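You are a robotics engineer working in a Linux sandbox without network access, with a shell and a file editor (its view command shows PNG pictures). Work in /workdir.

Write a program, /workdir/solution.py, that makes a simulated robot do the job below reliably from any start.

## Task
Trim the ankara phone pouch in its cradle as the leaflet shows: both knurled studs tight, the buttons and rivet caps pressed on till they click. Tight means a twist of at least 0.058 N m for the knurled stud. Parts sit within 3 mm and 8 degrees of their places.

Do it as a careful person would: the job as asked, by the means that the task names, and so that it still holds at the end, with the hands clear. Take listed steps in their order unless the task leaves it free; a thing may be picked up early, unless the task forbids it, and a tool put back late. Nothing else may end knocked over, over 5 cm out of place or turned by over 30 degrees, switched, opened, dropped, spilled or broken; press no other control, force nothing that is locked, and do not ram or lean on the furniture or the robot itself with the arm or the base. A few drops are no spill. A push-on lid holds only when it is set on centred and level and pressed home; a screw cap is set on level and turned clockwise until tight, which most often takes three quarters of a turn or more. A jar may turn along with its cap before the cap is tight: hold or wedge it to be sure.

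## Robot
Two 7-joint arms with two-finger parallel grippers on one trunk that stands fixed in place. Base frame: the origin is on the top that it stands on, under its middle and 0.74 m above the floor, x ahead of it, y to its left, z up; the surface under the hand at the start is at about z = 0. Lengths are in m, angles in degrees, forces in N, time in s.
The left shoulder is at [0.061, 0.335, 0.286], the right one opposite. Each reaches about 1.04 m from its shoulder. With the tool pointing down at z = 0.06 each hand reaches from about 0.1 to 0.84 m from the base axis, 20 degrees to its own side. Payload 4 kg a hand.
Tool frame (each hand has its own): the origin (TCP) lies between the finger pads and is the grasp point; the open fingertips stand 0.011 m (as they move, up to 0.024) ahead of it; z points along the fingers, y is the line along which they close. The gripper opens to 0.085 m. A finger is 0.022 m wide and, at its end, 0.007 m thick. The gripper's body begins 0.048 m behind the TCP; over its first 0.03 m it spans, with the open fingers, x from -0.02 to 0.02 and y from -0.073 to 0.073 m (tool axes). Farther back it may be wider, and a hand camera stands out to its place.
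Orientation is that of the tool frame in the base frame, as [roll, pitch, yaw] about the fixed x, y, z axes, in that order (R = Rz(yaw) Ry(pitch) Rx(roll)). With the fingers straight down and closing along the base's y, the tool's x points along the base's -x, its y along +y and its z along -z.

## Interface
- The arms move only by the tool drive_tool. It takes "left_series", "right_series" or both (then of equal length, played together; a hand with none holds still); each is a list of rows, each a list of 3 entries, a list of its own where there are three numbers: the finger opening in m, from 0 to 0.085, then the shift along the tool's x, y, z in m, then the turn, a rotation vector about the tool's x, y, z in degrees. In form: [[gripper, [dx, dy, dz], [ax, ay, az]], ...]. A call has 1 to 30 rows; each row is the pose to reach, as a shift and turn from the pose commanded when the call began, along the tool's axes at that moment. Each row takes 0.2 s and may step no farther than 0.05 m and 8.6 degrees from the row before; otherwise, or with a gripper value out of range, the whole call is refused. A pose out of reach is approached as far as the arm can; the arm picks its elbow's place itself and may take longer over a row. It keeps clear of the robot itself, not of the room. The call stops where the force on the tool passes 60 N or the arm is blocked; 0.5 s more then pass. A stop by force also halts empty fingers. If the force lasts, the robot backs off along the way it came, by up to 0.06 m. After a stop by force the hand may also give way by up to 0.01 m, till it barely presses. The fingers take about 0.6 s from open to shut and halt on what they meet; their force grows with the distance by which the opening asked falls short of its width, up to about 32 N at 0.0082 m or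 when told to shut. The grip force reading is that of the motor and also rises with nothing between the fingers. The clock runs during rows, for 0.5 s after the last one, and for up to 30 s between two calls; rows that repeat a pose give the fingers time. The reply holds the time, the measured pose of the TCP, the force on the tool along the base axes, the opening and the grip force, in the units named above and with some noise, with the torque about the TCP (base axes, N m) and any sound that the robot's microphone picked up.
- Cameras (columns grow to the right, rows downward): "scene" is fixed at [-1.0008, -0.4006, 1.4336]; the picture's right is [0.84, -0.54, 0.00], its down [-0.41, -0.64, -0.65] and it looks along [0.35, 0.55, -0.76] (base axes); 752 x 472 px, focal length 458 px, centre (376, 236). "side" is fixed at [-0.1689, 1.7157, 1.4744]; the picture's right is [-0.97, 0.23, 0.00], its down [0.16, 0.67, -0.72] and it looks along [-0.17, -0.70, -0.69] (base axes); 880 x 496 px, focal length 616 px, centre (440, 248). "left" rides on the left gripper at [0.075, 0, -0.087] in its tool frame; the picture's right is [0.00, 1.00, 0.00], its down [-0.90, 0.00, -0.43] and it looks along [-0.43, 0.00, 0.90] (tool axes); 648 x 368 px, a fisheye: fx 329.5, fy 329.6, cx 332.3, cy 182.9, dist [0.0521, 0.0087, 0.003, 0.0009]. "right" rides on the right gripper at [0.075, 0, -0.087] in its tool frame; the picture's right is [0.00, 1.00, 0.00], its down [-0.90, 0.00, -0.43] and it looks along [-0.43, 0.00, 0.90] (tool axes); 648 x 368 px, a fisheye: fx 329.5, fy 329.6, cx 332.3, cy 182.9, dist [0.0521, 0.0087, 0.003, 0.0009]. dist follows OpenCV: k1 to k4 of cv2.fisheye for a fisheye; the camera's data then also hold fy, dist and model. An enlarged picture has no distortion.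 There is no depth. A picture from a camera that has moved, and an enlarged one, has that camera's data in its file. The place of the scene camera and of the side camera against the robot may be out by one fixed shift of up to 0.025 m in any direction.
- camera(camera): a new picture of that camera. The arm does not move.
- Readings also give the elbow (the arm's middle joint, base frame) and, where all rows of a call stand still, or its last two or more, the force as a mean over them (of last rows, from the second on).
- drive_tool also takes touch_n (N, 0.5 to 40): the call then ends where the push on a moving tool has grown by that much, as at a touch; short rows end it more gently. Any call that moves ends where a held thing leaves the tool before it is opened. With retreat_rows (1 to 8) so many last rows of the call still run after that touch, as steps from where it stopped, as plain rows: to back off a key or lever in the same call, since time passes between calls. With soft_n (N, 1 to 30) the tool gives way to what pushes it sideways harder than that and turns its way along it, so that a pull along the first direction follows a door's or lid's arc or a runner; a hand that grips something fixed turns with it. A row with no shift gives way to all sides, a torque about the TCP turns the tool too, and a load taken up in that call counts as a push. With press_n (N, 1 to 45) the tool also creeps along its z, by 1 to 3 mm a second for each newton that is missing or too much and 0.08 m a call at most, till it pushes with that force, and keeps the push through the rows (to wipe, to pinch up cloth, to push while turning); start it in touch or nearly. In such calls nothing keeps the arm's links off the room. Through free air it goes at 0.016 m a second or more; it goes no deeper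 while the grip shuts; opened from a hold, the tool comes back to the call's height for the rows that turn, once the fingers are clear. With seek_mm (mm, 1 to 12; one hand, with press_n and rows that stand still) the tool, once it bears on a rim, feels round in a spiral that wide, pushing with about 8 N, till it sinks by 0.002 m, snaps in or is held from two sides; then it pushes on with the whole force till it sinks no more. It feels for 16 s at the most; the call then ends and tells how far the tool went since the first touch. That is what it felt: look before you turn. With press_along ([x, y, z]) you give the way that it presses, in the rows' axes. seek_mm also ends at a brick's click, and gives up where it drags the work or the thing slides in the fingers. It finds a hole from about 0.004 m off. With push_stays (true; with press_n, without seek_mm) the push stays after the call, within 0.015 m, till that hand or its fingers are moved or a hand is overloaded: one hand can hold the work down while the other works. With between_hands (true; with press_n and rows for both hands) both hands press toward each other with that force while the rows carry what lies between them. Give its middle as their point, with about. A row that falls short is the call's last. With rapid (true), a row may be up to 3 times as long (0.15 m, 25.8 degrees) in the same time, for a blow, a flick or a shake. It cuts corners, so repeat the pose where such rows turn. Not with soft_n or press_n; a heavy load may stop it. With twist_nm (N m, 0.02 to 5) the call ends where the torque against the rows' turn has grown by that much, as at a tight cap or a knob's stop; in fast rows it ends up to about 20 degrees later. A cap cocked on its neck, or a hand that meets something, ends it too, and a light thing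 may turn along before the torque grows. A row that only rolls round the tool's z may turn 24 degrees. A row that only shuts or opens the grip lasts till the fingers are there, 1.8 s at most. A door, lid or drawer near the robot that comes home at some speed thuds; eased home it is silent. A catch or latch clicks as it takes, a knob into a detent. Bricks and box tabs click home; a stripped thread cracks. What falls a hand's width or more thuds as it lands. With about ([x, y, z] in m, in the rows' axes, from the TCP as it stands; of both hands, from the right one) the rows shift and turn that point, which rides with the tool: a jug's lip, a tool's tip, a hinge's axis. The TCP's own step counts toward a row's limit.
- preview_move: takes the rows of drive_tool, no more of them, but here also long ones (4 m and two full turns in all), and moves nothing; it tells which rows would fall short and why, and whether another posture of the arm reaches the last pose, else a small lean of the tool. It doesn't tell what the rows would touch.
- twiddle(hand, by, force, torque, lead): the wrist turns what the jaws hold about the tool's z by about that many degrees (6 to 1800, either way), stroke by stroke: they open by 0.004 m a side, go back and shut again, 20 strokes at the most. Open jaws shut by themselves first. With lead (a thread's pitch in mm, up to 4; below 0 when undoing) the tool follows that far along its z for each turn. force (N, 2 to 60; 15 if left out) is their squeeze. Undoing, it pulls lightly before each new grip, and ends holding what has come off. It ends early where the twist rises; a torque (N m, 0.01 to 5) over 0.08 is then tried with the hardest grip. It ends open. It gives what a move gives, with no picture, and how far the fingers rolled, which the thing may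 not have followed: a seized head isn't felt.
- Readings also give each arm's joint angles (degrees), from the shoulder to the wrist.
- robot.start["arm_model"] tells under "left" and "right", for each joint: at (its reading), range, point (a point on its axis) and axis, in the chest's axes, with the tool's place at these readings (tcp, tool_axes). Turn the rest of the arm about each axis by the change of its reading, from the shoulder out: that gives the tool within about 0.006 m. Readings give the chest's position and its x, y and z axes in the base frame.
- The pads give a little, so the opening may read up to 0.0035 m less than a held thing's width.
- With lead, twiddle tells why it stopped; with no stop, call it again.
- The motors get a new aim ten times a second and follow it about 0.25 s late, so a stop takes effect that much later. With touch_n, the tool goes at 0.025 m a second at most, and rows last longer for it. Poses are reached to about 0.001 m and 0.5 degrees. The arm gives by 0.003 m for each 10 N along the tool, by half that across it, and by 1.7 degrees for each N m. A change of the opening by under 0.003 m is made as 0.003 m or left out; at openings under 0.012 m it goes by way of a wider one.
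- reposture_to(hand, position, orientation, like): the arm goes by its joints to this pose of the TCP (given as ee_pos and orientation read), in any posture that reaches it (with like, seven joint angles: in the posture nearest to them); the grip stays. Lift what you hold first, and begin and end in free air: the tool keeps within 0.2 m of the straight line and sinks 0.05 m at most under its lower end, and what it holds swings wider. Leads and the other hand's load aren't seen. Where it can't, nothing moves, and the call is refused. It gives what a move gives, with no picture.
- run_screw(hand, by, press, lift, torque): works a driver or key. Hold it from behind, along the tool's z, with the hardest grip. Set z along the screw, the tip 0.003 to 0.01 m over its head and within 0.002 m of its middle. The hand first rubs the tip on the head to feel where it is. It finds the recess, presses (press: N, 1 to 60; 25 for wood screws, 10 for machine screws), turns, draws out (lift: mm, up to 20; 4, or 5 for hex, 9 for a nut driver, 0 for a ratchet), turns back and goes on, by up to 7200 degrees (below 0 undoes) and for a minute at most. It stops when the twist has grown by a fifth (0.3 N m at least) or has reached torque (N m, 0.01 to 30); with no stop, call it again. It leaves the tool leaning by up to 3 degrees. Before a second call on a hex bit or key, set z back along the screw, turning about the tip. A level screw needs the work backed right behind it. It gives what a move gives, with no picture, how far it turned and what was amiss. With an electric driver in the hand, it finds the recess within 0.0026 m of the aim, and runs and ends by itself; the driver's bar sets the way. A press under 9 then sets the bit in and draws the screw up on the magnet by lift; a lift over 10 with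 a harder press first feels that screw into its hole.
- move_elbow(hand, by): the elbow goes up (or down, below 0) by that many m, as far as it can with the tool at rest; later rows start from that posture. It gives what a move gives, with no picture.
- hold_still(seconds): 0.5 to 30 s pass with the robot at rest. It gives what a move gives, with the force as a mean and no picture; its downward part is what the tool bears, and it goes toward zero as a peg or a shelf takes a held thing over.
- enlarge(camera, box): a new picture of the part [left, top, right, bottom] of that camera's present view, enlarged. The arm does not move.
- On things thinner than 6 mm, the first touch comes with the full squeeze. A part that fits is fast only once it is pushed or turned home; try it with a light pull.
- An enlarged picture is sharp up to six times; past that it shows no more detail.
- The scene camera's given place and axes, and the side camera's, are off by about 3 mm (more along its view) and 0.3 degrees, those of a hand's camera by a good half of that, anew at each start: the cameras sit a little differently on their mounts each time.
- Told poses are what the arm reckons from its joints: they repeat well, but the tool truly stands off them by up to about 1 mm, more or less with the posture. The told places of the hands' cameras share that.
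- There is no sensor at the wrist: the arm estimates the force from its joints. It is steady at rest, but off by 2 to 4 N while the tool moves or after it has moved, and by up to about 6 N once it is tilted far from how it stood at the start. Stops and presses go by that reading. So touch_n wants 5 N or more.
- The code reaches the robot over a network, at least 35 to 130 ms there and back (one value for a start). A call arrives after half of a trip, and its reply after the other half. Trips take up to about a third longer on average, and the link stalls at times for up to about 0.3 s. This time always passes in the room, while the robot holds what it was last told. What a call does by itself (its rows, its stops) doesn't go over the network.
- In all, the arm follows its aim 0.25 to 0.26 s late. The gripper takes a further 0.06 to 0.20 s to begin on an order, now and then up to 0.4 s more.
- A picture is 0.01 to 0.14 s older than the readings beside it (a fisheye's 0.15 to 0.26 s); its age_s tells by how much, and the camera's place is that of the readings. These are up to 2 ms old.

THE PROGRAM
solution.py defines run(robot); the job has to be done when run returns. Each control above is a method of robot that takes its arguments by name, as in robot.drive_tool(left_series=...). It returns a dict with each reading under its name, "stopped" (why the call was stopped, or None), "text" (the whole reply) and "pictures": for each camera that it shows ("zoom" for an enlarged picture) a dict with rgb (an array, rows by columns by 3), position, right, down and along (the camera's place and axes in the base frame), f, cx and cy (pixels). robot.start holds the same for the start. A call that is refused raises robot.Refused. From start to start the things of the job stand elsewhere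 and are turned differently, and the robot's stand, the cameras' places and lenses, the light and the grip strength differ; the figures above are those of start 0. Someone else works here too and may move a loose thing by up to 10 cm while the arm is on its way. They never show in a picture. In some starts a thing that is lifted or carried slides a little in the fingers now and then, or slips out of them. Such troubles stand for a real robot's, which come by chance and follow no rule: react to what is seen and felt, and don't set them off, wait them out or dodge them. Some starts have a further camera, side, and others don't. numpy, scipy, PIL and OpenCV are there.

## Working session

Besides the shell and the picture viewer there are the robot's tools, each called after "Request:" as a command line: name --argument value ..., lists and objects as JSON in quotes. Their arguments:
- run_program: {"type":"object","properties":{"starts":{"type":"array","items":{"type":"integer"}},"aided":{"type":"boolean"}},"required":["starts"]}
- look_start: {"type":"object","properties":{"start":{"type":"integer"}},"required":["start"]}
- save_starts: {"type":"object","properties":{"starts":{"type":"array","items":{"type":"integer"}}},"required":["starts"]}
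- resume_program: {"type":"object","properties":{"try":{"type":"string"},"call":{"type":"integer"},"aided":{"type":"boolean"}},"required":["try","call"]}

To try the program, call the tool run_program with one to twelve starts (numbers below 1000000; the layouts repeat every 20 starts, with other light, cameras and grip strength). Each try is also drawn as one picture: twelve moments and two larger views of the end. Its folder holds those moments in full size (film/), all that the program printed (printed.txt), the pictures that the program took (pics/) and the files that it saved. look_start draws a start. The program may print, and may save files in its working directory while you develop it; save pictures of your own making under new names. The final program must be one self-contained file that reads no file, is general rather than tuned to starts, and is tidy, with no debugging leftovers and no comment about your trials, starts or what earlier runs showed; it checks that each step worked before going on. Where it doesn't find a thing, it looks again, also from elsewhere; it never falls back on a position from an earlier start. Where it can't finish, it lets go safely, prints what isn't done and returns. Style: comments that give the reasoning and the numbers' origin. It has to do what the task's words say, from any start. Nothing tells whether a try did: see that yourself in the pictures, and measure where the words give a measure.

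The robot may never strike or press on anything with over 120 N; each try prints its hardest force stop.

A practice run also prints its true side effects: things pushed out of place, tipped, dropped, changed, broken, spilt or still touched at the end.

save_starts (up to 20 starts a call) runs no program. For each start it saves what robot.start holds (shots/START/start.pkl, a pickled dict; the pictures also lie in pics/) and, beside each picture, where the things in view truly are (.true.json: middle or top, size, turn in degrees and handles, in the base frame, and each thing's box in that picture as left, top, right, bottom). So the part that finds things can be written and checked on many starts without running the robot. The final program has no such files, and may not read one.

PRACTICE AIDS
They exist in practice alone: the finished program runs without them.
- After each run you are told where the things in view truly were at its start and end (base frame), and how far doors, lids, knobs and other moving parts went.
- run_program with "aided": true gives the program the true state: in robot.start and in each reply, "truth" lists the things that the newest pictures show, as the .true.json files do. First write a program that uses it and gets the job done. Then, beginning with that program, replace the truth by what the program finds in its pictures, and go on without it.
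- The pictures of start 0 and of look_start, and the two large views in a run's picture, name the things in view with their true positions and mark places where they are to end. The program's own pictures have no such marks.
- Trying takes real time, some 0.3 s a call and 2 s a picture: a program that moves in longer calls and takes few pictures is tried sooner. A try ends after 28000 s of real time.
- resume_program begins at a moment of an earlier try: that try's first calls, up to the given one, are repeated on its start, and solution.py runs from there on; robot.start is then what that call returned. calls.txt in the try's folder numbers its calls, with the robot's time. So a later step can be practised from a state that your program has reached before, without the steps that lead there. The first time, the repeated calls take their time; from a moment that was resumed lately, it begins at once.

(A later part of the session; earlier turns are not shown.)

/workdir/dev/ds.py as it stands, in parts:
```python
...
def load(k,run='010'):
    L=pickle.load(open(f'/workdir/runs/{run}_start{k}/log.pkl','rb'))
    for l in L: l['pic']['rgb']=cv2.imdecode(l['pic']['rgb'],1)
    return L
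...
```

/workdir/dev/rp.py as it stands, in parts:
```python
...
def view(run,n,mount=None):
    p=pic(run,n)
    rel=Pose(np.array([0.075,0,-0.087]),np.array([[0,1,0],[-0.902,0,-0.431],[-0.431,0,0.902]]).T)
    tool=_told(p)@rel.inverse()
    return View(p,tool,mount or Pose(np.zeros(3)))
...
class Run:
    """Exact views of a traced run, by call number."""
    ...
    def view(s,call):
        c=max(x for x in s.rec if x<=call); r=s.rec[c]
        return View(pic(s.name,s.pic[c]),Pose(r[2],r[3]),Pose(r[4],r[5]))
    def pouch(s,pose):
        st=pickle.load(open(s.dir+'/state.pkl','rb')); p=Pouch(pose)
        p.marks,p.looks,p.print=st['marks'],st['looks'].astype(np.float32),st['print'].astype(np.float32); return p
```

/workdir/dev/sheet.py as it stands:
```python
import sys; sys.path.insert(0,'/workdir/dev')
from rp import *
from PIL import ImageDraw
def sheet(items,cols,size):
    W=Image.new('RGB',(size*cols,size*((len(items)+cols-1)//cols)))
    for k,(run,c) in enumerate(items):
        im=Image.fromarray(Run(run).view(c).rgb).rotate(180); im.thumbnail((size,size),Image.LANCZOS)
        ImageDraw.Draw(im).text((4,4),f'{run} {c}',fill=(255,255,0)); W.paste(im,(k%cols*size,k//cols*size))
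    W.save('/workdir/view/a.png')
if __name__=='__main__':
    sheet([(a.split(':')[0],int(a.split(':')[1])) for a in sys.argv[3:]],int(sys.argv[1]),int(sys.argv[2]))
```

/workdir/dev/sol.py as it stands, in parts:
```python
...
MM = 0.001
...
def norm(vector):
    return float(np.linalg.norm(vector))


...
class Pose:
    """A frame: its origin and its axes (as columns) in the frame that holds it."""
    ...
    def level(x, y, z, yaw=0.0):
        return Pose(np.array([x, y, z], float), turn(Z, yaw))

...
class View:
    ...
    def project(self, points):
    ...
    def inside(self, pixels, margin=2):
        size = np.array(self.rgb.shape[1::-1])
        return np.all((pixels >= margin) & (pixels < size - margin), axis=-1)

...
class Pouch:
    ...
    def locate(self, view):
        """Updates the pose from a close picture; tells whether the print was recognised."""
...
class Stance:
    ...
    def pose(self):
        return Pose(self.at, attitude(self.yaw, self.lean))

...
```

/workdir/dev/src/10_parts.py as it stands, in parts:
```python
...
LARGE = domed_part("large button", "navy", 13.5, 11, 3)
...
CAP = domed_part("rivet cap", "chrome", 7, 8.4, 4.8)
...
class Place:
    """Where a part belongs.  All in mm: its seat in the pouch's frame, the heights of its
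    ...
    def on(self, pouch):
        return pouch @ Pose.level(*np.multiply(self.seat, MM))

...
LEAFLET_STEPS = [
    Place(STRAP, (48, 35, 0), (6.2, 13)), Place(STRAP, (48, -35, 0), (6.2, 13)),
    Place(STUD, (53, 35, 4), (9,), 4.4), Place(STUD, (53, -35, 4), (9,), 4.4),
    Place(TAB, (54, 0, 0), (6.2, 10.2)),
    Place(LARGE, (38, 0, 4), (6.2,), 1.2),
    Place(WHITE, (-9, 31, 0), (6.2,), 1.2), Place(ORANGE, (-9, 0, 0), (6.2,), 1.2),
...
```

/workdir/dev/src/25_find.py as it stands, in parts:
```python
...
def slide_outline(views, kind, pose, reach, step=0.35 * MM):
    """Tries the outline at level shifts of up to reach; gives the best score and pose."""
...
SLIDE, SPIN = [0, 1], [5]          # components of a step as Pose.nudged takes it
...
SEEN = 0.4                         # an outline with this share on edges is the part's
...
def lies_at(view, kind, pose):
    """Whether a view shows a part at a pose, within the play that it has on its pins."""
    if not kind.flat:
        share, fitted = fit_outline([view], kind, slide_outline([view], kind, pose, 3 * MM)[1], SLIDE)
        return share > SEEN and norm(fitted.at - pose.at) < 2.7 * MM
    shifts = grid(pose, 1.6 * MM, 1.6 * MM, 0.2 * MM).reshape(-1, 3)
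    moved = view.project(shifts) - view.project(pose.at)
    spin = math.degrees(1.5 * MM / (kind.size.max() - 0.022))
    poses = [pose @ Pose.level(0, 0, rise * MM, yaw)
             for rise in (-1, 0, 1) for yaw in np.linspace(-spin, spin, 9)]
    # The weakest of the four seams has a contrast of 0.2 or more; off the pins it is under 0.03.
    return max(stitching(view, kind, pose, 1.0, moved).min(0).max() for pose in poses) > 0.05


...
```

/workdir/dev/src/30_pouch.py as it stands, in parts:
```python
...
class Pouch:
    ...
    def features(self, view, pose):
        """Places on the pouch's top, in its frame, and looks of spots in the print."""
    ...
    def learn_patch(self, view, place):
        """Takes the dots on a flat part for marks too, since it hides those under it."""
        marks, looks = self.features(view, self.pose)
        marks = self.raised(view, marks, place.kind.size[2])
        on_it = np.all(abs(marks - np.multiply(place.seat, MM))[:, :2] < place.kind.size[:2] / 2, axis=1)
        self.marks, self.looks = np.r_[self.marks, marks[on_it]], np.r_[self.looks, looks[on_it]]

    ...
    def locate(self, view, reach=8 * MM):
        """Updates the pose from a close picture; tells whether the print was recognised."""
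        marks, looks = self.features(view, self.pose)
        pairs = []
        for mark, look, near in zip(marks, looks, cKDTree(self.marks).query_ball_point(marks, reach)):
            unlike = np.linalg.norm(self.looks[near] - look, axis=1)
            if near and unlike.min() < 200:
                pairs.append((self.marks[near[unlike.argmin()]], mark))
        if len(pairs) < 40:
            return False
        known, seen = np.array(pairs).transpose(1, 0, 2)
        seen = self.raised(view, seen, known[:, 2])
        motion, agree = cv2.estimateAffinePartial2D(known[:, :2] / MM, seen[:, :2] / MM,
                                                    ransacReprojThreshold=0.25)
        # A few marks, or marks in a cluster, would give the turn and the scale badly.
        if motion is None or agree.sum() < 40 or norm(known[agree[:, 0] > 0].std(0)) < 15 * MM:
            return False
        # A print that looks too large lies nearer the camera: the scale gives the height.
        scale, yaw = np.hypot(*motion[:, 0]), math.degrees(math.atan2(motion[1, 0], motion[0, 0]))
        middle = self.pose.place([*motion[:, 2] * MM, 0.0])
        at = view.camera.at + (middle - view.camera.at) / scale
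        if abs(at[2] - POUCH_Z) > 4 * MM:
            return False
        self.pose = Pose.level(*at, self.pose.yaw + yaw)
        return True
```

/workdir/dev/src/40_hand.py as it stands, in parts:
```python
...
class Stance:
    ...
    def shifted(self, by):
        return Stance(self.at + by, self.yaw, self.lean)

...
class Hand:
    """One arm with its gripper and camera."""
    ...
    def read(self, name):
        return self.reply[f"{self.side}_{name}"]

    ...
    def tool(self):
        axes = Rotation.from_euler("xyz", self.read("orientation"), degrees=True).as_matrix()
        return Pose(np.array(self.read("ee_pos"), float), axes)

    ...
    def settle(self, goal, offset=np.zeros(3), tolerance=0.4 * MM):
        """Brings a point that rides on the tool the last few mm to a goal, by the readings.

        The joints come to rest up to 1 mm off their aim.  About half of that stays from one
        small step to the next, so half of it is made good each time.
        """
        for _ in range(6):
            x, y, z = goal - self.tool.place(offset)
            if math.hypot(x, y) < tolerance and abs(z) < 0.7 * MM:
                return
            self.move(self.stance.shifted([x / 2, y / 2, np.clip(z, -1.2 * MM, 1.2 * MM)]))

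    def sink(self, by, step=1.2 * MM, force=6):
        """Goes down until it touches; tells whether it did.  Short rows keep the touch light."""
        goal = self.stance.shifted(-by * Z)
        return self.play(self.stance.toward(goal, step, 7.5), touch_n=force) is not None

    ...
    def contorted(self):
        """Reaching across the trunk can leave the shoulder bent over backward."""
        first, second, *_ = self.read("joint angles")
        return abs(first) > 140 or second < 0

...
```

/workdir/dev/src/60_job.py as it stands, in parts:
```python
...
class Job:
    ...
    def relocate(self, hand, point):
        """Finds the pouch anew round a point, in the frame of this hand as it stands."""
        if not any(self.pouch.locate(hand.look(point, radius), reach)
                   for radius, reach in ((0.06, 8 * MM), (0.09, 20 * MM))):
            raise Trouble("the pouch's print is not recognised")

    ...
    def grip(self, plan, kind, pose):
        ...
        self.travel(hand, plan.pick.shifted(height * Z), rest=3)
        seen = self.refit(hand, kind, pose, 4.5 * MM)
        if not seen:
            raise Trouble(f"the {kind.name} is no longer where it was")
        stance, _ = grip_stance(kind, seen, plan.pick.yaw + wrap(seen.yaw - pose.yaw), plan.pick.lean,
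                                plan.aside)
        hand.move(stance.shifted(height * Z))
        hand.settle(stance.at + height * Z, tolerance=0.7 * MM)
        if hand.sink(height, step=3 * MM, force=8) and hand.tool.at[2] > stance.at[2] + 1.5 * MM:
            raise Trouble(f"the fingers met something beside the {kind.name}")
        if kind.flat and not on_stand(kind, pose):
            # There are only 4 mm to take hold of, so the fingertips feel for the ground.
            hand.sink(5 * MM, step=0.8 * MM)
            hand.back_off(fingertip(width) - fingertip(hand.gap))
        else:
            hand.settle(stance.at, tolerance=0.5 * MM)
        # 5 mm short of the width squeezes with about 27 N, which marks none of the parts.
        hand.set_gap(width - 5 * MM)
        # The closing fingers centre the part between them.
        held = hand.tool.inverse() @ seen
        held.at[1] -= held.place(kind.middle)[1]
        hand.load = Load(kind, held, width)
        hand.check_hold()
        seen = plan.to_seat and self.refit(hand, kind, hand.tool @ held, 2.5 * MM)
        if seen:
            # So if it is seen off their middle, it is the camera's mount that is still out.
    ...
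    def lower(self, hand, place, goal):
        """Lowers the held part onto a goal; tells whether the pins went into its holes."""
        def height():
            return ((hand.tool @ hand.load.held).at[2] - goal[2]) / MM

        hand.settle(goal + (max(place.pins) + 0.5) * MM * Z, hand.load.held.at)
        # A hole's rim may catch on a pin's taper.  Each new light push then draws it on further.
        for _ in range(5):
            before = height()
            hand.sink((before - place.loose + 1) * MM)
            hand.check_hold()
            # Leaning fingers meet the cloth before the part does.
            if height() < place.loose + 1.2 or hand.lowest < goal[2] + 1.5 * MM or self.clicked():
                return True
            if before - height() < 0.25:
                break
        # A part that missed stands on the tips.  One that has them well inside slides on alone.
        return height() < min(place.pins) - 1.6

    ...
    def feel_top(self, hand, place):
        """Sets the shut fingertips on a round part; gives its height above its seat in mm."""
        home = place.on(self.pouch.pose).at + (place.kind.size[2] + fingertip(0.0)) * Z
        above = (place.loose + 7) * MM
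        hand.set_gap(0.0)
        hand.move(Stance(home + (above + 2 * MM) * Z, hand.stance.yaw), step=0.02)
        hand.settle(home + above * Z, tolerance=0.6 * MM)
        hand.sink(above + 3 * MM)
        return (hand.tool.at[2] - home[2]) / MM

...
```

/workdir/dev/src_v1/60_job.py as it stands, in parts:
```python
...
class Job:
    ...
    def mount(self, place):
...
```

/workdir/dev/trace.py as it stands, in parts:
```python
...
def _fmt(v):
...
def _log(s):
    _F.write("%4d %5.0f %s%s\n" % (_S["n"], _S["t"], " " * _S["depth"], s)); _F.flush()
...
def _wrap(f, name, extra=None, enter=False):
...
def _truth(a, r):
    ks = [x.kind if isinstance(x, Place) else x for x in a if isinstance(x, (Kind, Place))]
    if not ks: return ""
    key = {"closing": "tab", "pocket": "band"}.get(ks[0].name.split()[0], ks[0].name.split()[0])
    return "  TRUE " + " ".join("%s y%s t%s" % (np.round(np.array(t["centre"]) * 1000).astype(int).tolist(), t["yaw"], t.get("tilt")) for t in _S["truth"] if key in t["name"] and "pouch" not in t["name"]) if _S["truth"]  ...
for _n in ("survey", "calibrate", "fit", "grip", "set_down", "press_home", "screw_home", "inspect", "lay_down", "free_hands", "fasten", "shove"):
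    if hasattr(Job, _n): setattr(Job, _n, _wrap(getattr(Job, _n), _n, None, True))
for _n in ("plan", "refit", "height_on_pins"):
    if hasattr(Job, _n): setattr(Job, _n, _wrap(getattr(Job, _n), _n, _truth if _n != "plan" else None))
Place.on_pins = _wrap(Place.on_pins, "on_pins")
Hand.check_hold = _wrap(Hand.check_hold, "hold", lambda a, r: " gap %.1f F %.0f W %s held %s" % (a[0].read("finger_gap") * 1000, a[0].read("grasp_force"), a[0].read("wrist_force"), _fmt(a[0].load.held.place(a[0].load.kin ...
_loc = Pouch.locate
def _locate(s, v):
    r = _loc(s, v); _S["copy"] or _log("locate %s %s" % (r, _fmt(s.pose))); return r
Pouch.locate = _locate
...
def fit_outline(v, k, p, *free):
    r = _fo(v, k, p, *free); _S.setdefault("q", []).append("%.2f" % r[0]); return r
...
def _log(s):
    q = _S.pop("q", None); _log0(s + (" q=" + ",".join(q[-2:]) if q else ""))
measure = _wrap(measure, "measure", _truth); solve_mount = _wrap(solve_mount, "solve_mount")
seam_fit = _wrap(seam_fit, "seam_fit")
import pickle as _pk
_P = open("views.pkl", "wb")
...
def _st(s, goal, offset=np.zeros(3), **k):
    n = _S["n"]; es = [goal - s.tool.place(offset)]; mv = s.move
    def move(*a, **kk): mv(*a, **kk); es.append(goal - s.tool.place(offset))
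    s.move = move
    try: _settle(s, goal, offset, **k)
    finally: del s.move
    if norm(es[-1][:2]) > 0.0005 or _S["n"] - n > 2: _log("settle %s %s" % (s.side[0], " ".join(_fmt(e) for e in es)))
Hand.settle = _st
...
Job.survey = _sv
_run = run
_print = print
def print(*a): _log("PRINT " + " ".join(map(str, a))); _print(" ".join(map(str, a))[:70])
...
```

```bash
cd /workdir && python3 - <<'EOF'
def sub(path, old, new):
    s = open(path).read()
    assert s.count(old) == 1, (path, old[:60], s.count(old))
    open(path, 'w').write(s.replace(old, new))
p = 'dev/src/30_pouch.py'
sub(p, '''        marks, looks = self.features(view, self.pose)
        pairs = []
        for mark, look, near in zip(marks, looks, cKDTree(self.marks).query_ball_point(marks, reach)):
''', '''        if not len(self.marks):
            return False
        marks, looks = self.features(view, self.pose)
        pairs, tree = [], cKDTree(self.marks[:, :2])
        for mark, look, near in zip(marks, looks, tree.query_ball_point(marks[:, :2], reach)):
''')
p = 'dev/src/60_job.py'
sub(p, '''        if hand.sink(height, step=3 * MM, force=8) and hand.tool.at[2] > stance.at[2] + 1.5 * MM:
''', '''        touched = hand.sink(height, step=3 * MM, force=8)
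        if touched and hand.tool.at[2] > stance.at[2] + 1.5 * MM:
''')
sub(p, '''        else:
            hand.settle(stance.at, tolerance=0.5 * MM)
''', '''        elif not touched:
            hand.settle(stance.at, tolerance=0.5 * MM)
''')
p = 'dev/trace.py'
sub(p, 'for _n in ("plan", "refit", "height_on_pins"):', 'for _n in ("plan", "refit", "sits", "feel_top"):')
sub(p, 'Place.on_pins = _wrap(Place.on_pins, "on_pins")\n', '''Job.lower = _wrap(Job.lower, "lower", lambda a, r: _truth(a, r))
Hand.unwind = _wrap(Hand.unwind, "unwind", lambda a, r: str(a[0].read("joint angles")))
''')
sub(p, 'seam_fit = _wrap(seam_fit, "seam_fit")\n', '')
sub(p, '''def _locate(s, v):
    r = _loc(s, v); _S["copy"] or _log("locate %s %s" % (r, _fmt(s.pose))); return r''', '''_eap = cv2.estimateAffinePartial2D
def _eap2(*a, **k):
    r = _eap(*a, **k); _S["inl"] = "%d/%d" % (r[1].sum(), len(a[0])); return r
cv2.estimateAffinePartial2D = _eap2
def _locate(s, v, *a):
    _S["inl"] = ""; r = _loc(s, v, *a); _S["copy"] or _log("locate %s %s %s" % (r, _fmt(s.pose), _S["inl"])); return r''')
sub(p, '"fasten", "shove")', '"fasten", "shove", "study_band")')
sub(p, '''    if norm(es[-1][:2]) > 0.0005 or _S["n"] - n > 2:''', '''    if norm(es[-1][:2]) > 0.0006 or _S["n"] - n > 5:''')
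sub(p, '''_run = run
''', '''_sb = Job.study_band
def _sb2(s, h, p):
    _sb(s, h, p); _pk.dump(dict(marks=s.pouch.marks, looks=s.pouch.looks.astype(np.uint8)), open("state2.pkl", "wb"))
Job.study_band = _sb2
_run = run
''')
sub(p, '''Hand.check_hold = _wrap(Hand.check_hold, "hold", lambda a, r: " gap %.1f F %.0f W %s held %s" % (''', '''Hand.check_hold = _wrap(Hand.check_hold, "hold", lambda a, r: " at %s mount %s" % (_fmt((a[0].tool @ a[0].load.held).at), _fmt(a[0].mount.at)) + " gap %.1f F %.0f W %s held %s" % (''')
p = 'dev/rp.py'
sub(p, "p.marks,p.looks,p.print=st['marks'],", "p.marks,p.looks,p.print=np.c_[st['marks'][:,:2],np.zeros(len(st['marks']))],")
EOF
dev/build.sh dev/trace.py
cat > dev/t_sits.py <<'EOF'
"""lies_at on recorded views: true seats, and empty pins in the wider views"""
import sys,re,glob; sys.path.insert(0,'/workdir/dev')
from rp import *
P={}
for i,p in enumerate(LEAFLET_STEPS): P[p.kind.name.split()[0]+str(p.seat[1])]=(i,p)
def score(v,pl,pouch):
    t=pl.on(pouch).shifted(min(pl.loose,2.2)*MM*Z)
    s,f=fit_outline([v],pl.kind,slide_outline([v],pl.kind,t,3*MM)[1],SLIDE)
    return round(s,2),round(norm(f.at-t.at)*1000,1)
pos={};neg={}
for d in sorted(glob.glob('/workdir/runs/015_*')):
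    R=Run(os.path.basename(d)); pouch=None
    for l in R.trace:
        g=re.search(r'locate True P\(([-\d.]+),([-\d.]+),([-\d.]+) y([-\d.]+)',l)
        if g: pouch=Pose.level(*[float(g[i])*MM for i in (1,2,3)],float(g[4])); lc=int(l.split()[0])
        g=re.match(r'\s*(\d+)\s+\d+\s+height_on_pins\s+\w (\S+) ->',l)
        if not g: continue
        i,pl=P[g[2]]
        if not pl.kind.flat: pos.setdefault(pl.kind.name,[]).append(score(R.view(int(g[1])),pl,pouch))
        v=R.view(lc)
        for j,q in enumerate(LEAFLET_STEPS):
            if j>i and not q.kind.flat and v.inside(v.project(q.on(pouch).at),80) and (q.kind is not CAP or i>=9) and (q.kind is not LARGE or i>=4):
                neg.setdefault(q.kind.name,[]).append(score(v,q,pouch))
for k in pos:
    print(k,'POS n',len(pos[k]),'low',sorted(pos[k])[:4],'far',sorted(x[1] for x in pos[k])[-4:],'| NEG n',len(neg.get(k,[])),sorted(neg.get(k,[]))[-4:])
EOF
python3 dev/t_sits.py
```

```text
knurled stud POS n 44 low [(0.6, 0.8), (0.6, 0.9), (0.6, 1.0), (0.65, 0.8)] far [1.2, 1.3, 1.3, 1.3] | NEG n 32 [(0.39, 3.6), (0.41, 3.4), (0.42, 3.3), (0.42, 3.6)]
large button POS n 11 low [(0.96, 0.1), (0.97, 0.6), (0.98, 0.1), (0.98, 0.2)] far [0.4, 0.4, 0.6, 0.7] | NEG n 11 [(0.41, 2.3), (0.41, 3.4), (0.42, 2.4), (0.45, 2.7)]
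white button POS n 10 low [(0.92, 0.4), (0.94, 0.2), (0.95, 0.2), (0.95, 0.3)] far [0.2, 0.3, 0.3, 0.4] | NEG n 11 [(0.21, 2.0), (0.23, 0.2), (0.23, 0.3), (0.24, 0.4)]
orange button POS n 10 low [(0.9, 0.3), (0.9, 0.3), (0.94, 0.3), (0.95, 0.1)] far [0.3, 0.4, 0.4, 1.1] | NEG n 18 [(0.22, 4.4), (0.22, 4.4), (0.23, 2.8), (0.25, 2.7)]
green button POS n 11 low [(0.86, 0.3), (0.87, 0.2), (0.87, 0.3), (0.88, 0.3)] far [0.4, 0.4, 0.5, 0.5] | NEG n 29 [(0.28, 2.3), (0.29, 2.2), (0.31, 1.7), (0.32, 2.0)]
rivet cap POS n 31 low [(0.45, 2.6), (0.55, 2.2), (0.55, 3.0), (0.55, 4.1)] far [3.2, 3.2, 4.1, 4.4] | NEG n 22 [(0.28, 1.0), (0.28, 1.3), (0.29, 2.8), (0.3, 3.9)]
```

```bash
cd /workdir && python3 - <<'EOF'
p='dev/src/25_find.py'
s=open(p).read()
s=s.replace('''        return share > SEEN and norm(fitted.at - pose.at) < 2.7 * MM
''','''        # A part has 0.55 or more of its outline on edges; the print round a bare pin has 0.45 at most.
        return share > 0.48 and norm(fitted.at - pose.at) < 2.7 * MM
''')
open(p,'w').write(s)
EOF
dev/build.sh dev/trace.py && python3 -m pyflakes dev/sol.py 2>&1 | head; python3 -c "
import sys; sys.path.insert(0,'dev'); import sol"
```

```text
python3.13: No module named pyflakes
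```

Request:
run_program --starts '[1,11]' --aided true

```text
start 1: the program ran to its end; ended at 1426 s after 849 calls; force stops 0; side effects: none; picture: runs/017_start1/film.png
truly, at the start (base frame, m): dotted pocket band middle [0.377, 0.34, 0.019], turned -90.0 degrees; yellow closing tab middle [0.287, -0.041, 0.019], turned -90.0 degrees; strap loop middle [0.362, -0.024, 0.019], turned -90.0 degrees; strap loop middle [0.362, -0.119, 0.019], turned -90.0 degrees; knurled stud middle [0.221, -0.142, 0.015], turned -71.0 degrees; knurled stud middle [0.402, -0.137, 0.015], turned 8.0 degrees; rivet cap middle [0.407, 0.415, 0.021], turned -90.0 degrees; rivet cap middle [0.352, 0.415, 0.021], turned -90.0 degrees; large button middle [0.287, -0.115, 0.023], turned -90.0 degrees; green covered button middle [0.272, 0.36, 0.022], turned -90.0 degrees; orange covered button middle [0.272, 0.415, 0.022], turned -90.0 degrees; white covered button middle [0.272, 0.305, 0.022], turned -90.0 degrees; pouch leaflet middle [0.61, 0.125, 0.133], turned -86.0 degrees; pouch work board middle [0.342, 0.15, 0.01], turned -90.0 degrees; stiffened phone pouch middle [0.302, 0.15, 0.025], turned -90.0 degrees; folded green pouch middle [0.26, 0.75, 0.009], turned -86.0 degrees
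truly, at the end (base frame, m): dotted pocket band middle [0.302, 0.209, 0.029], turned -89.0 degrees; yellow closing tab middle [0.303, 0.098, 0.029], turned -89.0 degrees; strap loop middle [0.337, 0.095, 0.029], turned -91.0 degrees; strap loop middle [0.268, 0.094, 0.029], turned -89.0 degrees; knurled stud middle [0.338, 0.099, 0.037], turned -93.0 degrees; knurled stud middle [0.268, 0.098, 0.037], turned -7.0 degrees; rivet cap middle [0.268, 0.209, 0.035], turned -88.0 degrees; rivet cap middle [0.336, 0.21, 0.035], turned -90.0 degrees; large button middle [0.303, 0.113, 0.037], turned -90.0 degrees; green covered button middle [0.271, 0.16, 0.032], turned -103.0 degrees; orange covered button middle [0.302, 0.16, 0.032], turned -90.0 degrees; white covered button middle [0.333, 0.161, 0.032], turned -90.0 degrees; folded green pouch middle [0.26, 0.75, 0.009], turned -86.0 degrees; folded orange pouch middle [0.16, 0.715, 0.009], turned -96.0 degrees; coiled strap middle [0.06, 0.731, 0.009], turned 90.0 degrees; pink mailer right lid wing middle [0.283, 0.943, 0.002], turned to 0.0 degrees (shut 90.0, open 0.0)
truly, parts that move: pink mailer right lid wing turns from 90 (shut) to 0 (open) degrees: 0 at the start, 0 to 0 on the way, 0 at the end
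Mishap: the pouch's print is not recognised
Mishap: the pouch's print is not recognised
The pouch is trimmed.

start 11: the program ran to its end; ended at 1205 s after 653 calls; force stops 0; side effects: none; picture: runs/017_start11/film.png
truly, at the start (base frame, m): dotted pocket band middle [0.327, 0.34, 0.019], turned -90.0 degrees; yellow closing tab middle [0.237, -0.041, 0.019], turned -90.0 degrees; strap loop middle [0.312, -0.024, 0.019], turned -90.0 degrees; strap loop middle [0.312, -0.119, 0.019], turned -90.0 degrees; knurled stud middle [0.445, 0.025, 0.006], turned -28.0 degrees; knurled stud middle [0.11, -0.017, 0.006], turned -147.0 degrees; rivet cap middle [0.357, 0.415, 0.021], turned -90.0 degrees; rivet cap middle [0.302, 0.415, 0.021], turned -90.0 degrees; large button middle [0.237, -0.115, 0.023], turned -90.0 degrees; green covered button middle [0.222, 0.36, 0.022], turned -90.0 degrees; orange covered button middle [0.222, 0.415, 0.022], turned -90.0 degrees; white covered button middle [0.222, 0.305, 0.022], turned -90.0 degrees; pouch leaflet middle [0.565, 0.15, 0.133], turned -90.0 degrees; folded green pouch middle [0.21, 0.75, 0.009], turned -86.0 degrees; stiffened phone pouch middle [0.252, 0.15, 0.025], turned -90.0 degrees; pouch work board middle [0.292, 0.15, 0.01], turned -90.0 degrees
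truly, at the end (base frame, m): dotted pocket band middle [0.251, 0.21, 0.029], turned -90.0 degrees; yellow closing tab middle [0.251, 0.099, 0.029], turned -89.0 degrees; strap loop middle [0.286, 0.096, 0.029], turned -90.0 degrees; strap loop middle [0.216, 0.095, 0.029], turned -90.0 degrees; knurled stud middle [0.216, 0.099, 0.037], turned -103.0 degrees; knurled stud middle [0.286, 0.099, 0.037], turned -164.0 degrees; rivet cap middle [0.217, 0.21, 0.035], turned -57.0 degrees; rivet cap middle [0.285, 0.21, 0.035], turned -92.0 degrees; large button middle [0.251, 0.114, 0.037], turned -90.0 degrees; green covered button middle [0.22, 0.161, 0.032], turned -90.0 degrees; orange covered button middle [0.251, 0.161, 0.032], turned -149.0 degrees; white covered button middle [0.282, 0.161, 0.032], turned -90.0 degrees; folded green pouch middle [0.21, 0.75, 0.009], turned -86.0 degrees; folded orange pouch middle [0.11, 0.715, 0.009], turned -96.0 degrees
The pouch is trimmed.
```

```bash
cd /workdir && cp -r dev/src dev/src_v4 && awk '/> fit +pocket/{f=1} f' runs/017_start1/trace.txt | grep -av "hold \|loose " | cut -c1-170 | head -90
```

```text
 695  1246 > fit  pocket0
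 695  1246  > inspect  pocket [375.7, 338.1, 21.0]
 697  1251   unwind R S(350.0,-300.0,300.0 y-90 l0) -> None[4.5, -1.0, -1.2, 109.0, 0.0, 72.0, 84.4]
 699  1252   unwind R S(350.0,-300.0,300.0 y-90 l0) -> None[4.5, -1.0, -1.2, 109.0, 0.0, 72.0, 84.4]
 702  1256   unwind R S(350.0,-300.0,300.0 y-90 l0) -> None[4.5, -1.0, -1.2, 109.0, 0.0, 72.0, 84.4]
 704  1258   measure [V,V] [V,V] pocket [375.7, 338.1, 21.0] -> P(376.3,339.6,17.0 y-90.1 t0.0)  TRUE [377, 340, 19] y-90.0 t0 cpu2.6 q=0.33,0.20
 704  1258  inspect  -> P(376.3,339.6,17.0 y-90.1 t0.0)
 705  1262   unwind R S(350.0,-300.0,300.0 y-90 l0) -> None[4.5, -1.0, -1.2, 109.0, 0.0, 72.0, 84.4]
 706  1262  plan  pocket0 P(376.3,339.6,17.0 y-90.1 t0.0) -> Plan(4.4 left S(376.3,339.6,38.4 y-180 l0) S(302.0,208.6,48.2 y-179 l0) a0)
 706  1262  > grip  Plan(4.4 left S(376.3,339.6,38.4 y-180 l0) S(302.0,208.6,48.2 y-179 l0) a0) pocket P(376.3,339.6,17.0 y-90.1 t0.0)
 707  1263   unwind R S(350.0,-300.0,300.0 y-90 l0) -> None[4.5, -1.0, -1.2, 109.0, 0.0, 72.0, 84.4]
 709  1265   refit  L pocket P(376.3,339.6,17.0 y-90.1 t0.0) 0.0045 -> P(376.6,340.0,17.0 y-90.1 t0.0)  TRUE [377, 340, 19] y-90.0 t0 q=0.63
 720  1274   settle l [0.1, -0.4, 0.7] [0.4, -0.6, -0.4] [0.5, -0.6, -0.2] [-0.2, 0.7, 0.8] [-0.5, 0.1, -0.9] [-0.8, 0.1, 0.2] [-0.1, 0.1, 0.1]
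 722  1276   refit  L pocket P(376.6,340.0,17.0 y-90.1 t0.0) 0.0025 -> P(376.6,339.7,17.0 y-90.2 t0.0)  TRUE [377, 340, 19] y-90.0 t0 q=0.66
 723  1277  > set_down  L pocket0 S(302.0,208.6,48.2 y-179 l0)
 724  1278   unwind R S(350.0,-300.0,300.0 y-90 l0) -> None[4.5, -1.0, -1.2, 109.0, 0.0, 72.0, 84.4]
 726  1281   locate False P(302.7,150.6,26.7 y-89.3 t0.0) 80/143
 727  1281   locate True P(302.0,151.7,27.0 y-89.5 t0.0) 176/300
 728  1281   refit  L pocket P(302.3,209.1,38.3 y-89.7 t0.3) 0.0025 -> P(301.9,209.4,38.3 y-89.6 t0.3)  TRUE [302, 209, 41] y-89.0 t1 q=0.53
 733  1289   lower  L pocket0 [301.5, 209.7, 27.0] -> True  TRUE [302, 209, 29] y-89.0 t1
 736  1292  unwind R S(350.0,-300.0,300.0 y-90 l0) -> None[4.5, -1.0, -1.2, 109.0, 0.0, 72.0, 84.4]
 738  1293  unwind R S(350.0,-300.0,300.0 y-90 l0) -> None[4.5, -1.0, -1.2, 109.0, 0.0, 72.0, 84.4]
 740  1295  locate True P(301.6,150.3,26.9 y-89.5 t0.0) 85/123
 741  1295  sits  L pocket0 -> True  TRUE [302, 208, 29] y-89.0 t0
 741  1295  > study_band  L pocket0
 742  1296   unwind R S(350.0,-300.0,300.0 y-90 l0) -> None[4.5, -1.0, -1.2, 109.0, 0.0, 72.0, 84.4]
 744  1297   unwind R S(350.0,-300.0,300.0 y-90 l0) -> None[4.5, -1.0, -1.2, 109.0, 0.0, 72.0, 84.4]
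 746  1300   locate True P(300.5,149.6,27.0 y-89.5 t0.0) 175/221
 747  1302   unwind R S(350.0,-300.0,300.0 y-90 l0) -> None[4.5, -1.0, -1.2, 109.0, 0.0, 72.0, 84.4]
 749  1303   unwind R S(350.0,-300.0,300.0 y-90 l0) -> None[4.5, -1.0, -1.2, 109.0, 0.0, 72.0, 84.4]
 751  1307   locate True P(302.8,150.0,26.8 y-89.5 t0.0) 855/988
 751  1307 > fit  rivet34
 751  1307  > inspect  rivet [348.7, 407.1, 21.0]
 752  1308   unwind R S(350.0,-300.0,300.0 y-90 l0) -> None[4.5, -1.0, -1.2, 109.0, 0.0, 72.0, 84.4]
 754  1309   unwind R S(350.0,-300.0,300.0 y-90 l0) -> None[4.5, -1.0, -1.2, 109.0, 0.0, 72.0, 84.4]
 757  1312   unwind R S(350.0,-300.0,300.0 y-90 l0) -> None[4.5, -1.0, -1.2, 109.0, 0.0, 72.0, 84.4]
 759  1314   measure [V,V] [V,V] rivet [348.7, 407.1, 21.0] -> P(350.9,414.9,17.0 y0.0 t0.0)  TRUE [407, 415, 21] y-90.0 t0 [352, 415, 21] y-90.0 t0 cpu3.8 q=0.71,0.53
 759  1314  inspect  -> P(350.9,414.9,17.0 y0.0 t0.0)
 760  1320   unwind R S(350.0,-300.0,300.0 y-90 l0) -> None[4.5, -1.0, -1.2, 109.0, 0.0, 72.0, 84.4]
 761  1320  plan  rivet34 P(350.9,414.9,17.0 y0.0 t0.0) -> Plan(0.0 left S(350.9,414.9,41.5 y-165 l0) S(336.3,208.3,55.3 y-165 l0) a0)
 761  1320  > grip  Plan(0.0 left S(350.9,414.9,41.5 y-165 l0) S(336.3,208.3,55.3 y-165 l0) a0) rivet P(350.9,414.9,17.0 y0.0 t0.0)
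 762  1321   unwind R S(350.0,-300.0,300.0 y-90 l0) -> None[4.5, -1.0, -1.2, 109.0, 0.0, 72.0, 84.4]
 764  1323   refit  L rivet P(350.9,414.9,17.0 y0.0 t0.0) 0.0045 -> P(350.8,415.0,17.0 y0.0 t0.0)  TRUE [407, 415, 21] y-90.0 t0 [352, 415, 21] y-90.0 t0 q=0.82
 769  1327   refit  L rivet P(350.7,415.4,17.0 y0.0 t0.0) 0.0025 -> P(351.2,415.2,17.0 y0.0 t0.0)  TRUE [407, 415, 21] y-90.0 t0 [352, 416, 21] y-91.0 t0 q=0.68
 770  1329  > set_down  L rivet34 S(336.3,208.3,55.3 y-165 l0)
 771  1330   unwind R S(350.0,-300.0,300.0 y-90 l0) -> None[4.5, -1.0, -1.2, 109.0, 0.0, 72.0, 84.4]
 773  1333   locate True P(301.4,150.4,27.2 y-89.5 t0.0) 311/348
 778  1338   lower  L rivet34 [334.8, 208.7, 31.2] -> True  TRUE [407, 415, 21] y-90.0 t0 [336, 209, 37] y-90.0 t0
 781  1342  unwind R S(350.0,-300.0,300.0 y-90 l0) -> None[4.5, -1.0, -1.2, 109.0, 0.0, 72.0, 84.4]
 783  1343  unwind R S(350.0,-300.0,300.0 y-90 l0) -> None[4.5, -1.0, -1.2, 109.0, 0.0, 72.0, 84.4]
 785  1344  locate True P(301.3,150.3,26.8 y-89.5 t0.0) 1216/1333
 786  1344  sits  L rivet34 -> True  TRUE [407, 415, 21] y-90.0 t0 [336, 209, 37] y-90.0 t0 q=0.71
 786  1344  > fasten  L rivet34
 794  1352    settle l [0.8, 0.5, -1.1] [-0.7, -0.3, -0.3] [-0.7, -0.2, -0.4] [0.7, 0.4, -0.4] [0.8, 0.4, 0.7] [-0.7, 0.0, -0.5] [-0.6, -0.1, -0.4]
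 795  1355   feel_top  L rivet34 -> 1.263  TRUE [407, 415, 21] y-90.0 t0 [336, 209, 37] y-90.0 t0
 795  1355   > press_home  L rivet34
 796  1357    drive_tool {'press_n': 25, 'press_along': [0.0, 0.0, 0.9999999999999999]} z=[0.3348, 0.2084, 0.0629] F=[-3.7, 0.6, 25.3] heard=snap rolled=None stop=None
 798  1359 > fit  rivet-34
 798  1359  > inspect  rivet [402.7, 413.1, 21.0]
 799  1360   unwind R S(350.0,-300.0,300.0 y-90 l0) -> None[4.5, -1.0, -1.2, 109.0, 0.0, 72.0, 84.4]
 801  1361   unwind R S(350.0,-300.0,300.0 y-90 l0) -> None[4.5, -1.0, -1.2, 109.0, 0.0, 72.0, 84.4]
 804  1364   unwind R S(350.0,-300.0,300.0 y-90 l0) -> None[4.5, -1.0, -1.2, 109.0, 0.0, 72.0, 84.4]
 806  1366   measure [V,V] [V,V] rivet [402.7, 413.1, 21.0] -> P(405.9,415.2,17.0 y0.0 t0.0)  TRUE [407, 415, 21] y-90.0 t0 [336, 208, 35] y-91.0 t0 cpu3.1 q=0.39,0.41
 806  1366  inspect  -> P(405.9,415.2,17.0 y0.0 t0.0)
 807  1372   unwind R S(350.0,-300.0,300.0 y-90 l0) -> None[4.5, -1.0, -1.2, 109.0, 0.0, 72.0, 84.4]
 808  1372  plan  rivet-34 P(405.9,415.2,17.0 y0.0 t0.0) -> Plan(1.6 left S(405.3,413.1,41.4 y-105 l6) S(266.2,205.9,55.2 y-104 l6) a0)
 808  1372  > grip  Plan(1.6 left S(405.3,413.1,41.4 y-105 l6) S(266.2,205.9,55.2 y-104 l6) a0) rivet P(405.9,415.2,17.0 y0.0 t0.0)
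 809  1372   unwind R S(350.0,-300.0,300.0 y-90 l0) -> None[4.5, -1.0, -1.2, 109.0, 0.0, 72.0, 84.4]
 811  1376   refit  L rivet P(405.9,415.2,17.0 y0.0 t0.0) 0.0045 -> P(404.9,413.5,17.0 y0.0 t0.0)  TRUE [407, 415, 21] y-90.0 t0 [336, 208, 35] y-91.0 t0 q=0.66
 819  1383   refit  L rivet P(405.2,413.5,17.0 y0.0 t0.0) 0.0025 -> P(404.0,413.8,17.0 y0.0 t0.0)  TRUE [406, 415, 21] y-89.0 t0 [336, 208, 35] y-90.0 t0 q=0.67
 820  1385  > set_down  L rivet-34 S(266.2,205.9,55.2 y-104 l6)
 821  1386   unwind R S(350.0,-300.0,300.0 y-90 l0) -> None[4.5, -1.0, -1.2, 109.0, 0.0, 72.0, 84.4]
 823  1390   locate True P(301.2,148.8,26.6 y-89.5 t0.0) 625/713
 830  1396    settle l [0.4, -0.1, -3.4] [0.5, 0.3, -1.9] [0.3, 0.4, -0.7] [-0.5, -0.6, 0.2] [-0.7, -0.3, -0.3] [-0.0, 0.5, -0.2] [0.7, -0.1, -0.2]
 831  1398   lower  L rivet-34 [266.8, 206.5, 30.6] -> True  TRUE [267, 208, 37] y-88.0 t0 [335, 209, 35] y-90.0 t0
 837  1408  locate True P(302.3,149.8,26.8 y-89.3 t0.0) 544/695
 838  1408  sits  R rivet-34 -> True  TRUE [267, 208, 37] y-88.0 t0 [335, 209, 35] y-90.0 t0 q=0.77
 838  1408  > fasten  R rivet-34
 842  1415   feel_top  R rivet-34 -> 0.9601  TRUE [267, 208, 37] y-88.0 t0 [335, 209, 35] y-90.0 t0
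 842  1415   > press_home  R rivet-34
 843  1417    drive_tool {'press_n': 25, 'press_along': [0.0, 0.0, 1.0]} z=[0.2679, 0.208, 0.0627] F=[-4.0, -11.0, 23.8] heard=snap rolled=None stop=None
 845  1419 > free_hands 
 849  1426  unwind R S(350.0,-300.0,300.0 y-90 l0) -> None[0.2, -0.8, -5.6, 108.8, 0.1, 72.1, 84.1]
 849  1426 PRINT The pouch is trimmed.
```

```bash
cd /workdir && grep -a -B4 "PRINT Mishap" runs/017_start1/trace.txt | grep -av unwind | cut -c1-170; echo; grep -ah "locate False" runs/017_start*/trace.txt | cut -c1-100; echo; grep -ah "lower \|feel_top" runs/017_start*/trace.txt | awk '{print $3,$4,$5,$(NF>0?0:0)}' | sed 's/TRUE.*//' | awk '{printf "%s %s %s %s | ", $1,$2,$3,$NF}'; echo; grep -ac unwind runs/017_start*/trace.txt; grep -a "unwind L" runs/017_start*/trace.txt | cut -c1-160
```

```text
 139   188   locate False P(301.2,149.9,26.9 y-90.4 t0.0) 261/353
 140   188   locate False P(301.2,149.9,26.9 y-90.4 t0.0) 358/497
 140   188  !! set_down Trouble: the pouch's print is not recognised
 140   188 !! fit Trouble: the pouch's print is not recognised
 140   188 PRINT Mishap: the pouch's print is not recognised
--
 405   875   locate False P(300.7,149.1,26.8 y-89.5 t0.0) 166/224
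 406   875   locate False P(300.7,149.1,26.8 y-89.5 t0.0) 281/354
 406   875  !! set_down Trouble: the pouch's print is not recognised
 406   875 !! fit Trouble: the pouch's print is not recognised
 406   875 PRINT Mishap: the pouch's print is not recognised

 139   188   locate False P(301.2,149.9,26.9 y-90.4 t0.0) 261/353
 140   188   locate False P(301.2,149.9,26.9 y-90.4 t0.0) 358/497
 405   875   locate False P(300.7,149.1,26.8 y-89.5 t0.0) 166/224
 406   875   locate False P(300.7,149.1,26.8 y-89.5 t0.0) 281/354
 495   992   locate False P(299.5,149.0,26.9 y-89.2 t0.0) 220/394
 726  1281   locate False P(302.7,150.6,26.7 y-89.3 t0.0) 80/143
 322   749   locate False P(251.5,150.0,26.7 y-89.8 t0.0) 176/254
 336   762  locate False P(249.4,150.2,26.2 y-89.8 t0.0) 153/223

lower R strap35 True | lower R strap-35 True | lower R knurled35 True | feel_top R knurled35 3.644 | feel_top R knurled35 -0.7564 | lower L knurled-35 True | feel_top R knurled-35 3.789 | feel_top R knurled-35 -0.4112 | lower R closing0 True | lower L large0 True | feel_top L large0 1.285 | lower R white31 True | feel_top R white31 0.3622 | lower L orange0 True | feel_top L orange0 0.6002 | lower R green-31 True | feel_top R green-31 0.8379 | lower L pocket0 True | lower L rivet34 True | feel_top L rivet34 1.263 | lower L rivet-34 True | feel_top R rivet-34 0.9601 | lower R strap35 True | lower R strap-35 True | lower R knurled35 True | feel_top R knurled35 4.251 | feel_top R knurled35 -0.04907 | lower R knurled-35 True | feel_top R knurled-35 4.183 | feel_top R knurled-35 -0.117 | lower L closing0 True | lower L large0 True | feel_top L large0 1.171 | lower R white31 True | feel_top R white31 1.159 | lower R orange0 True | feel_top R orange0 0.7537 | lower R green-31 True | feel_top R green-31 0.8573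 | lower L pocket0 True | lower L rivet34 True | feel_top L rivet34 1.341 | lower L rivet-34 True | feel_top R rivet-34 0.8844 | 
runs/017_start1/trace.txt:91
runs/017_start11/trace.txt:57
runs/017_start11/trace.txt: 394   851   unwind L S(350.0,620.0,300.0 y-130 l0) -> None[-69.5, 17.6, -32.9, 89.9, 9.8, 75.2, -14.7]
```

```bash
cd /workdir && cat > dev/t_loc.py <<'EOF'
import sys,re,glob; sys.path.insert(0,'/workdir/dev')
from rp import *
import sol
S={}
e=cv2.estimateAffinePartial2D
def w(a,b,**k):
    m,g=e(a,b,**k); S.update(m=m,n=int(g.sum()),sp=norm(a[g[:,0]>0].std(0)),c=a[g[:,0]>0].mean(0).round()); return m,g
cv2.estimateAffinePartial2D=w
for d in sorted(glob.glob('/workdir/runs/'+sys.argv[1])):
    R=Run(os.path.basename(d))
    for l in R.trace:
        g=re.match(r'\s*(\d+).*locate False P\(([-\d.]+),([-\d.]+),([-\d.]+) y([-\d.]+)',l)
        if not g: continue
        p=R.pouch(Pose.level(*[float(g[i])*MM for i in (2,3,4)],float(g[5]))); v=R.view(int(g[1])); S.clear()
        ok=p.locate(v,20*MM)
        m=S.get('m')
        if m is None: print(d[-8:],g[1],'no fit'); continue
        sc=np.hypot(*m[:,0])
        print(d[-8:],g[1],ok,S['n'],'spread %.1f'%S['sp'],S['c'],'shift',m[:,2].round(1),'dz %.1f'%((1-1/sc)*(v.camera.at[2]-.027)*1000),'yaw %.2f'%math.degrees(math.atan2(m[1,0],m[0,0])))
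EOF
python3 dev/t_loc.py '017_*'; python3 dev/sheet.py 4 400 017_start1:139 017_start1:140 017_start1:405 017_start1:406
```

```text
7_start1 139 True 252 spread 15.5 [ 9. 35.] shift [-0.5 -1.1] dz 0.1 yaw -0.14
7_start1 140 True 383 spread 15.2 [-1. 36.] shift [-0.5 -1. ] dz 0.0 yaw -0.08
7_start1 405 False 150 spread 9.1 [12. 36.] shift [-2.   0.5] dz -0.0 yaw 0.03
7_start1 406 False 248 spread 11.2 [ 5. 35.] shift [-2.   0.4] dz 0.2 yaw 0.23
7_start1 495 True 215 spread 20.9 [14. 32.] shift [-1.2  2.5] dz 0.2 yaw 0.02
7_start1 726 False 88 spread 13.7 [-29.  40.] shift [-0.8 -0.9] dz 0.4 yaw -0.17
_start11 322 False 174 spread 14.5 [12. 35.] shift [-0.1 -1.8] dz -0.7 yaw -0.02
_start11 336 True 172 spread 22.6 [10. 29.] shift [-0.2 -0.5] dz 0.1 yaw -0.27
```

View /workdir/view/a.png

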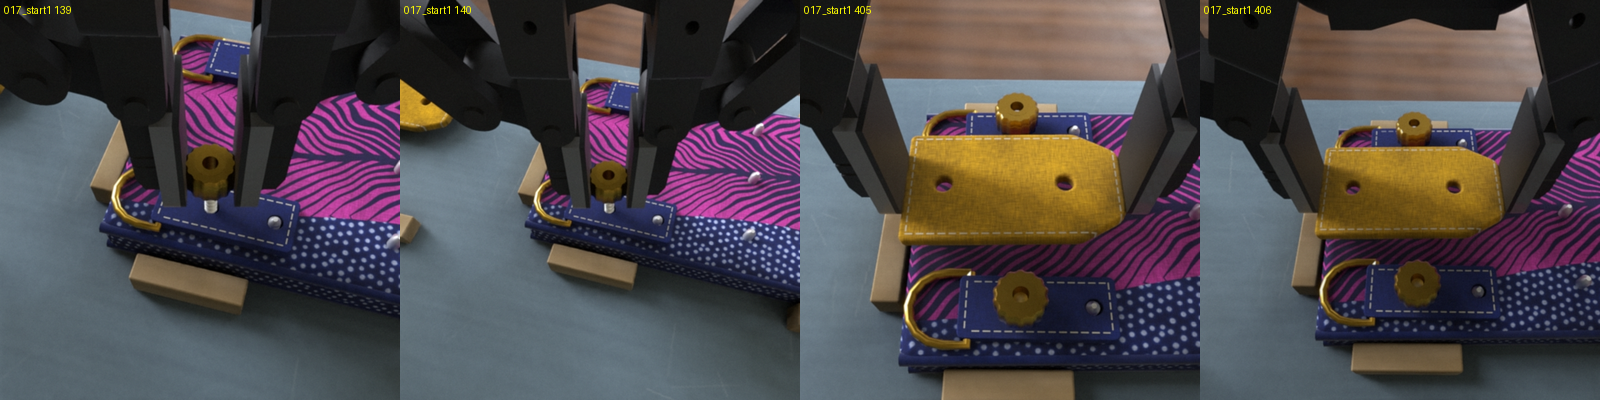

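```bash
cd /workdir && cat > dev/ed.py <<'EOF'
def sub(path, old, new):
    path = '/workdir/dev/' + path
    s = open(path).read()
    assert s.count(old) == 1, (path, old[:60], s.count(old))
    open(path, 'w').write(s.replace(old, new))
def between(path, a, b, new):
    path = '/workdir/dev/' + path
    s = open(path).read()
    i = s.index(a); j = s.index(b, i) if b else len(s)
    open(path, 'w').write(s[:i] + new + s[j:])
EOF
cd dev && python3 - <<'EOF'
from ed import *
sub('src/30_pouch.py', '''        # A few marks, or marks in a cluster, would give the turn and the scale badly.
        if motion is None or agree.sum() < 40 or norm(known[agree[:, 0] > 0].std(0)) < 15 * MM:
            return False
''', '''        # A few marks in a cluster would give the turn and the scale badly: it takes as much as
        # 40 of them that lie 15 mm from their middle.
        known = known[agree[:, 0] > 0]
        if len(known) < 40 or norm(known - known.mean(0)) < math.sqrt(40) * 15 * MM:
            return False
''')
sub('src/40_hand.py', 'return abs(first) > 140 or second < 0', 'return abs(first) > 140 or second < -15')
sub('src/60_job.py', '''        if not any(self.pouch.locate(hand.look(point, radius), reach)
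                   for radius, reach in ((0.06, 8 * MM), (0.09, 20 * MM))):
''', '''        if not (self.pouch.locate(hand.look(point, 0.06))
                or self.pouch.locate(hand.look((point + self.pouch.pose.at) / 2, 0.09), 20 * MM)):
''')
sub('src/60_job.py', 'hand.settle(home + above * Z, tolerance=0.6 * MM)', 'hand.settle(home + above * Z, tolerance=0.9 * MM)')
sub('src/40_hand.py', 'for _ in range(6):\n            x, y, z', 'for _ in range(5):\n            x, y, z')
EOF
cd .. && python3 -c "
import cv2,numpy as np
print(cv2.estimateAffinePartial2D(np.zeros((50,2)),np.zeros((50,2)))[0], cv2.estimateAffinePartial2D(np.zeros((50,2)),np.zeros((50,2)))[1].shape)"
dev/build.sh dev/trace.py
```

```text
None (50, 1)
```

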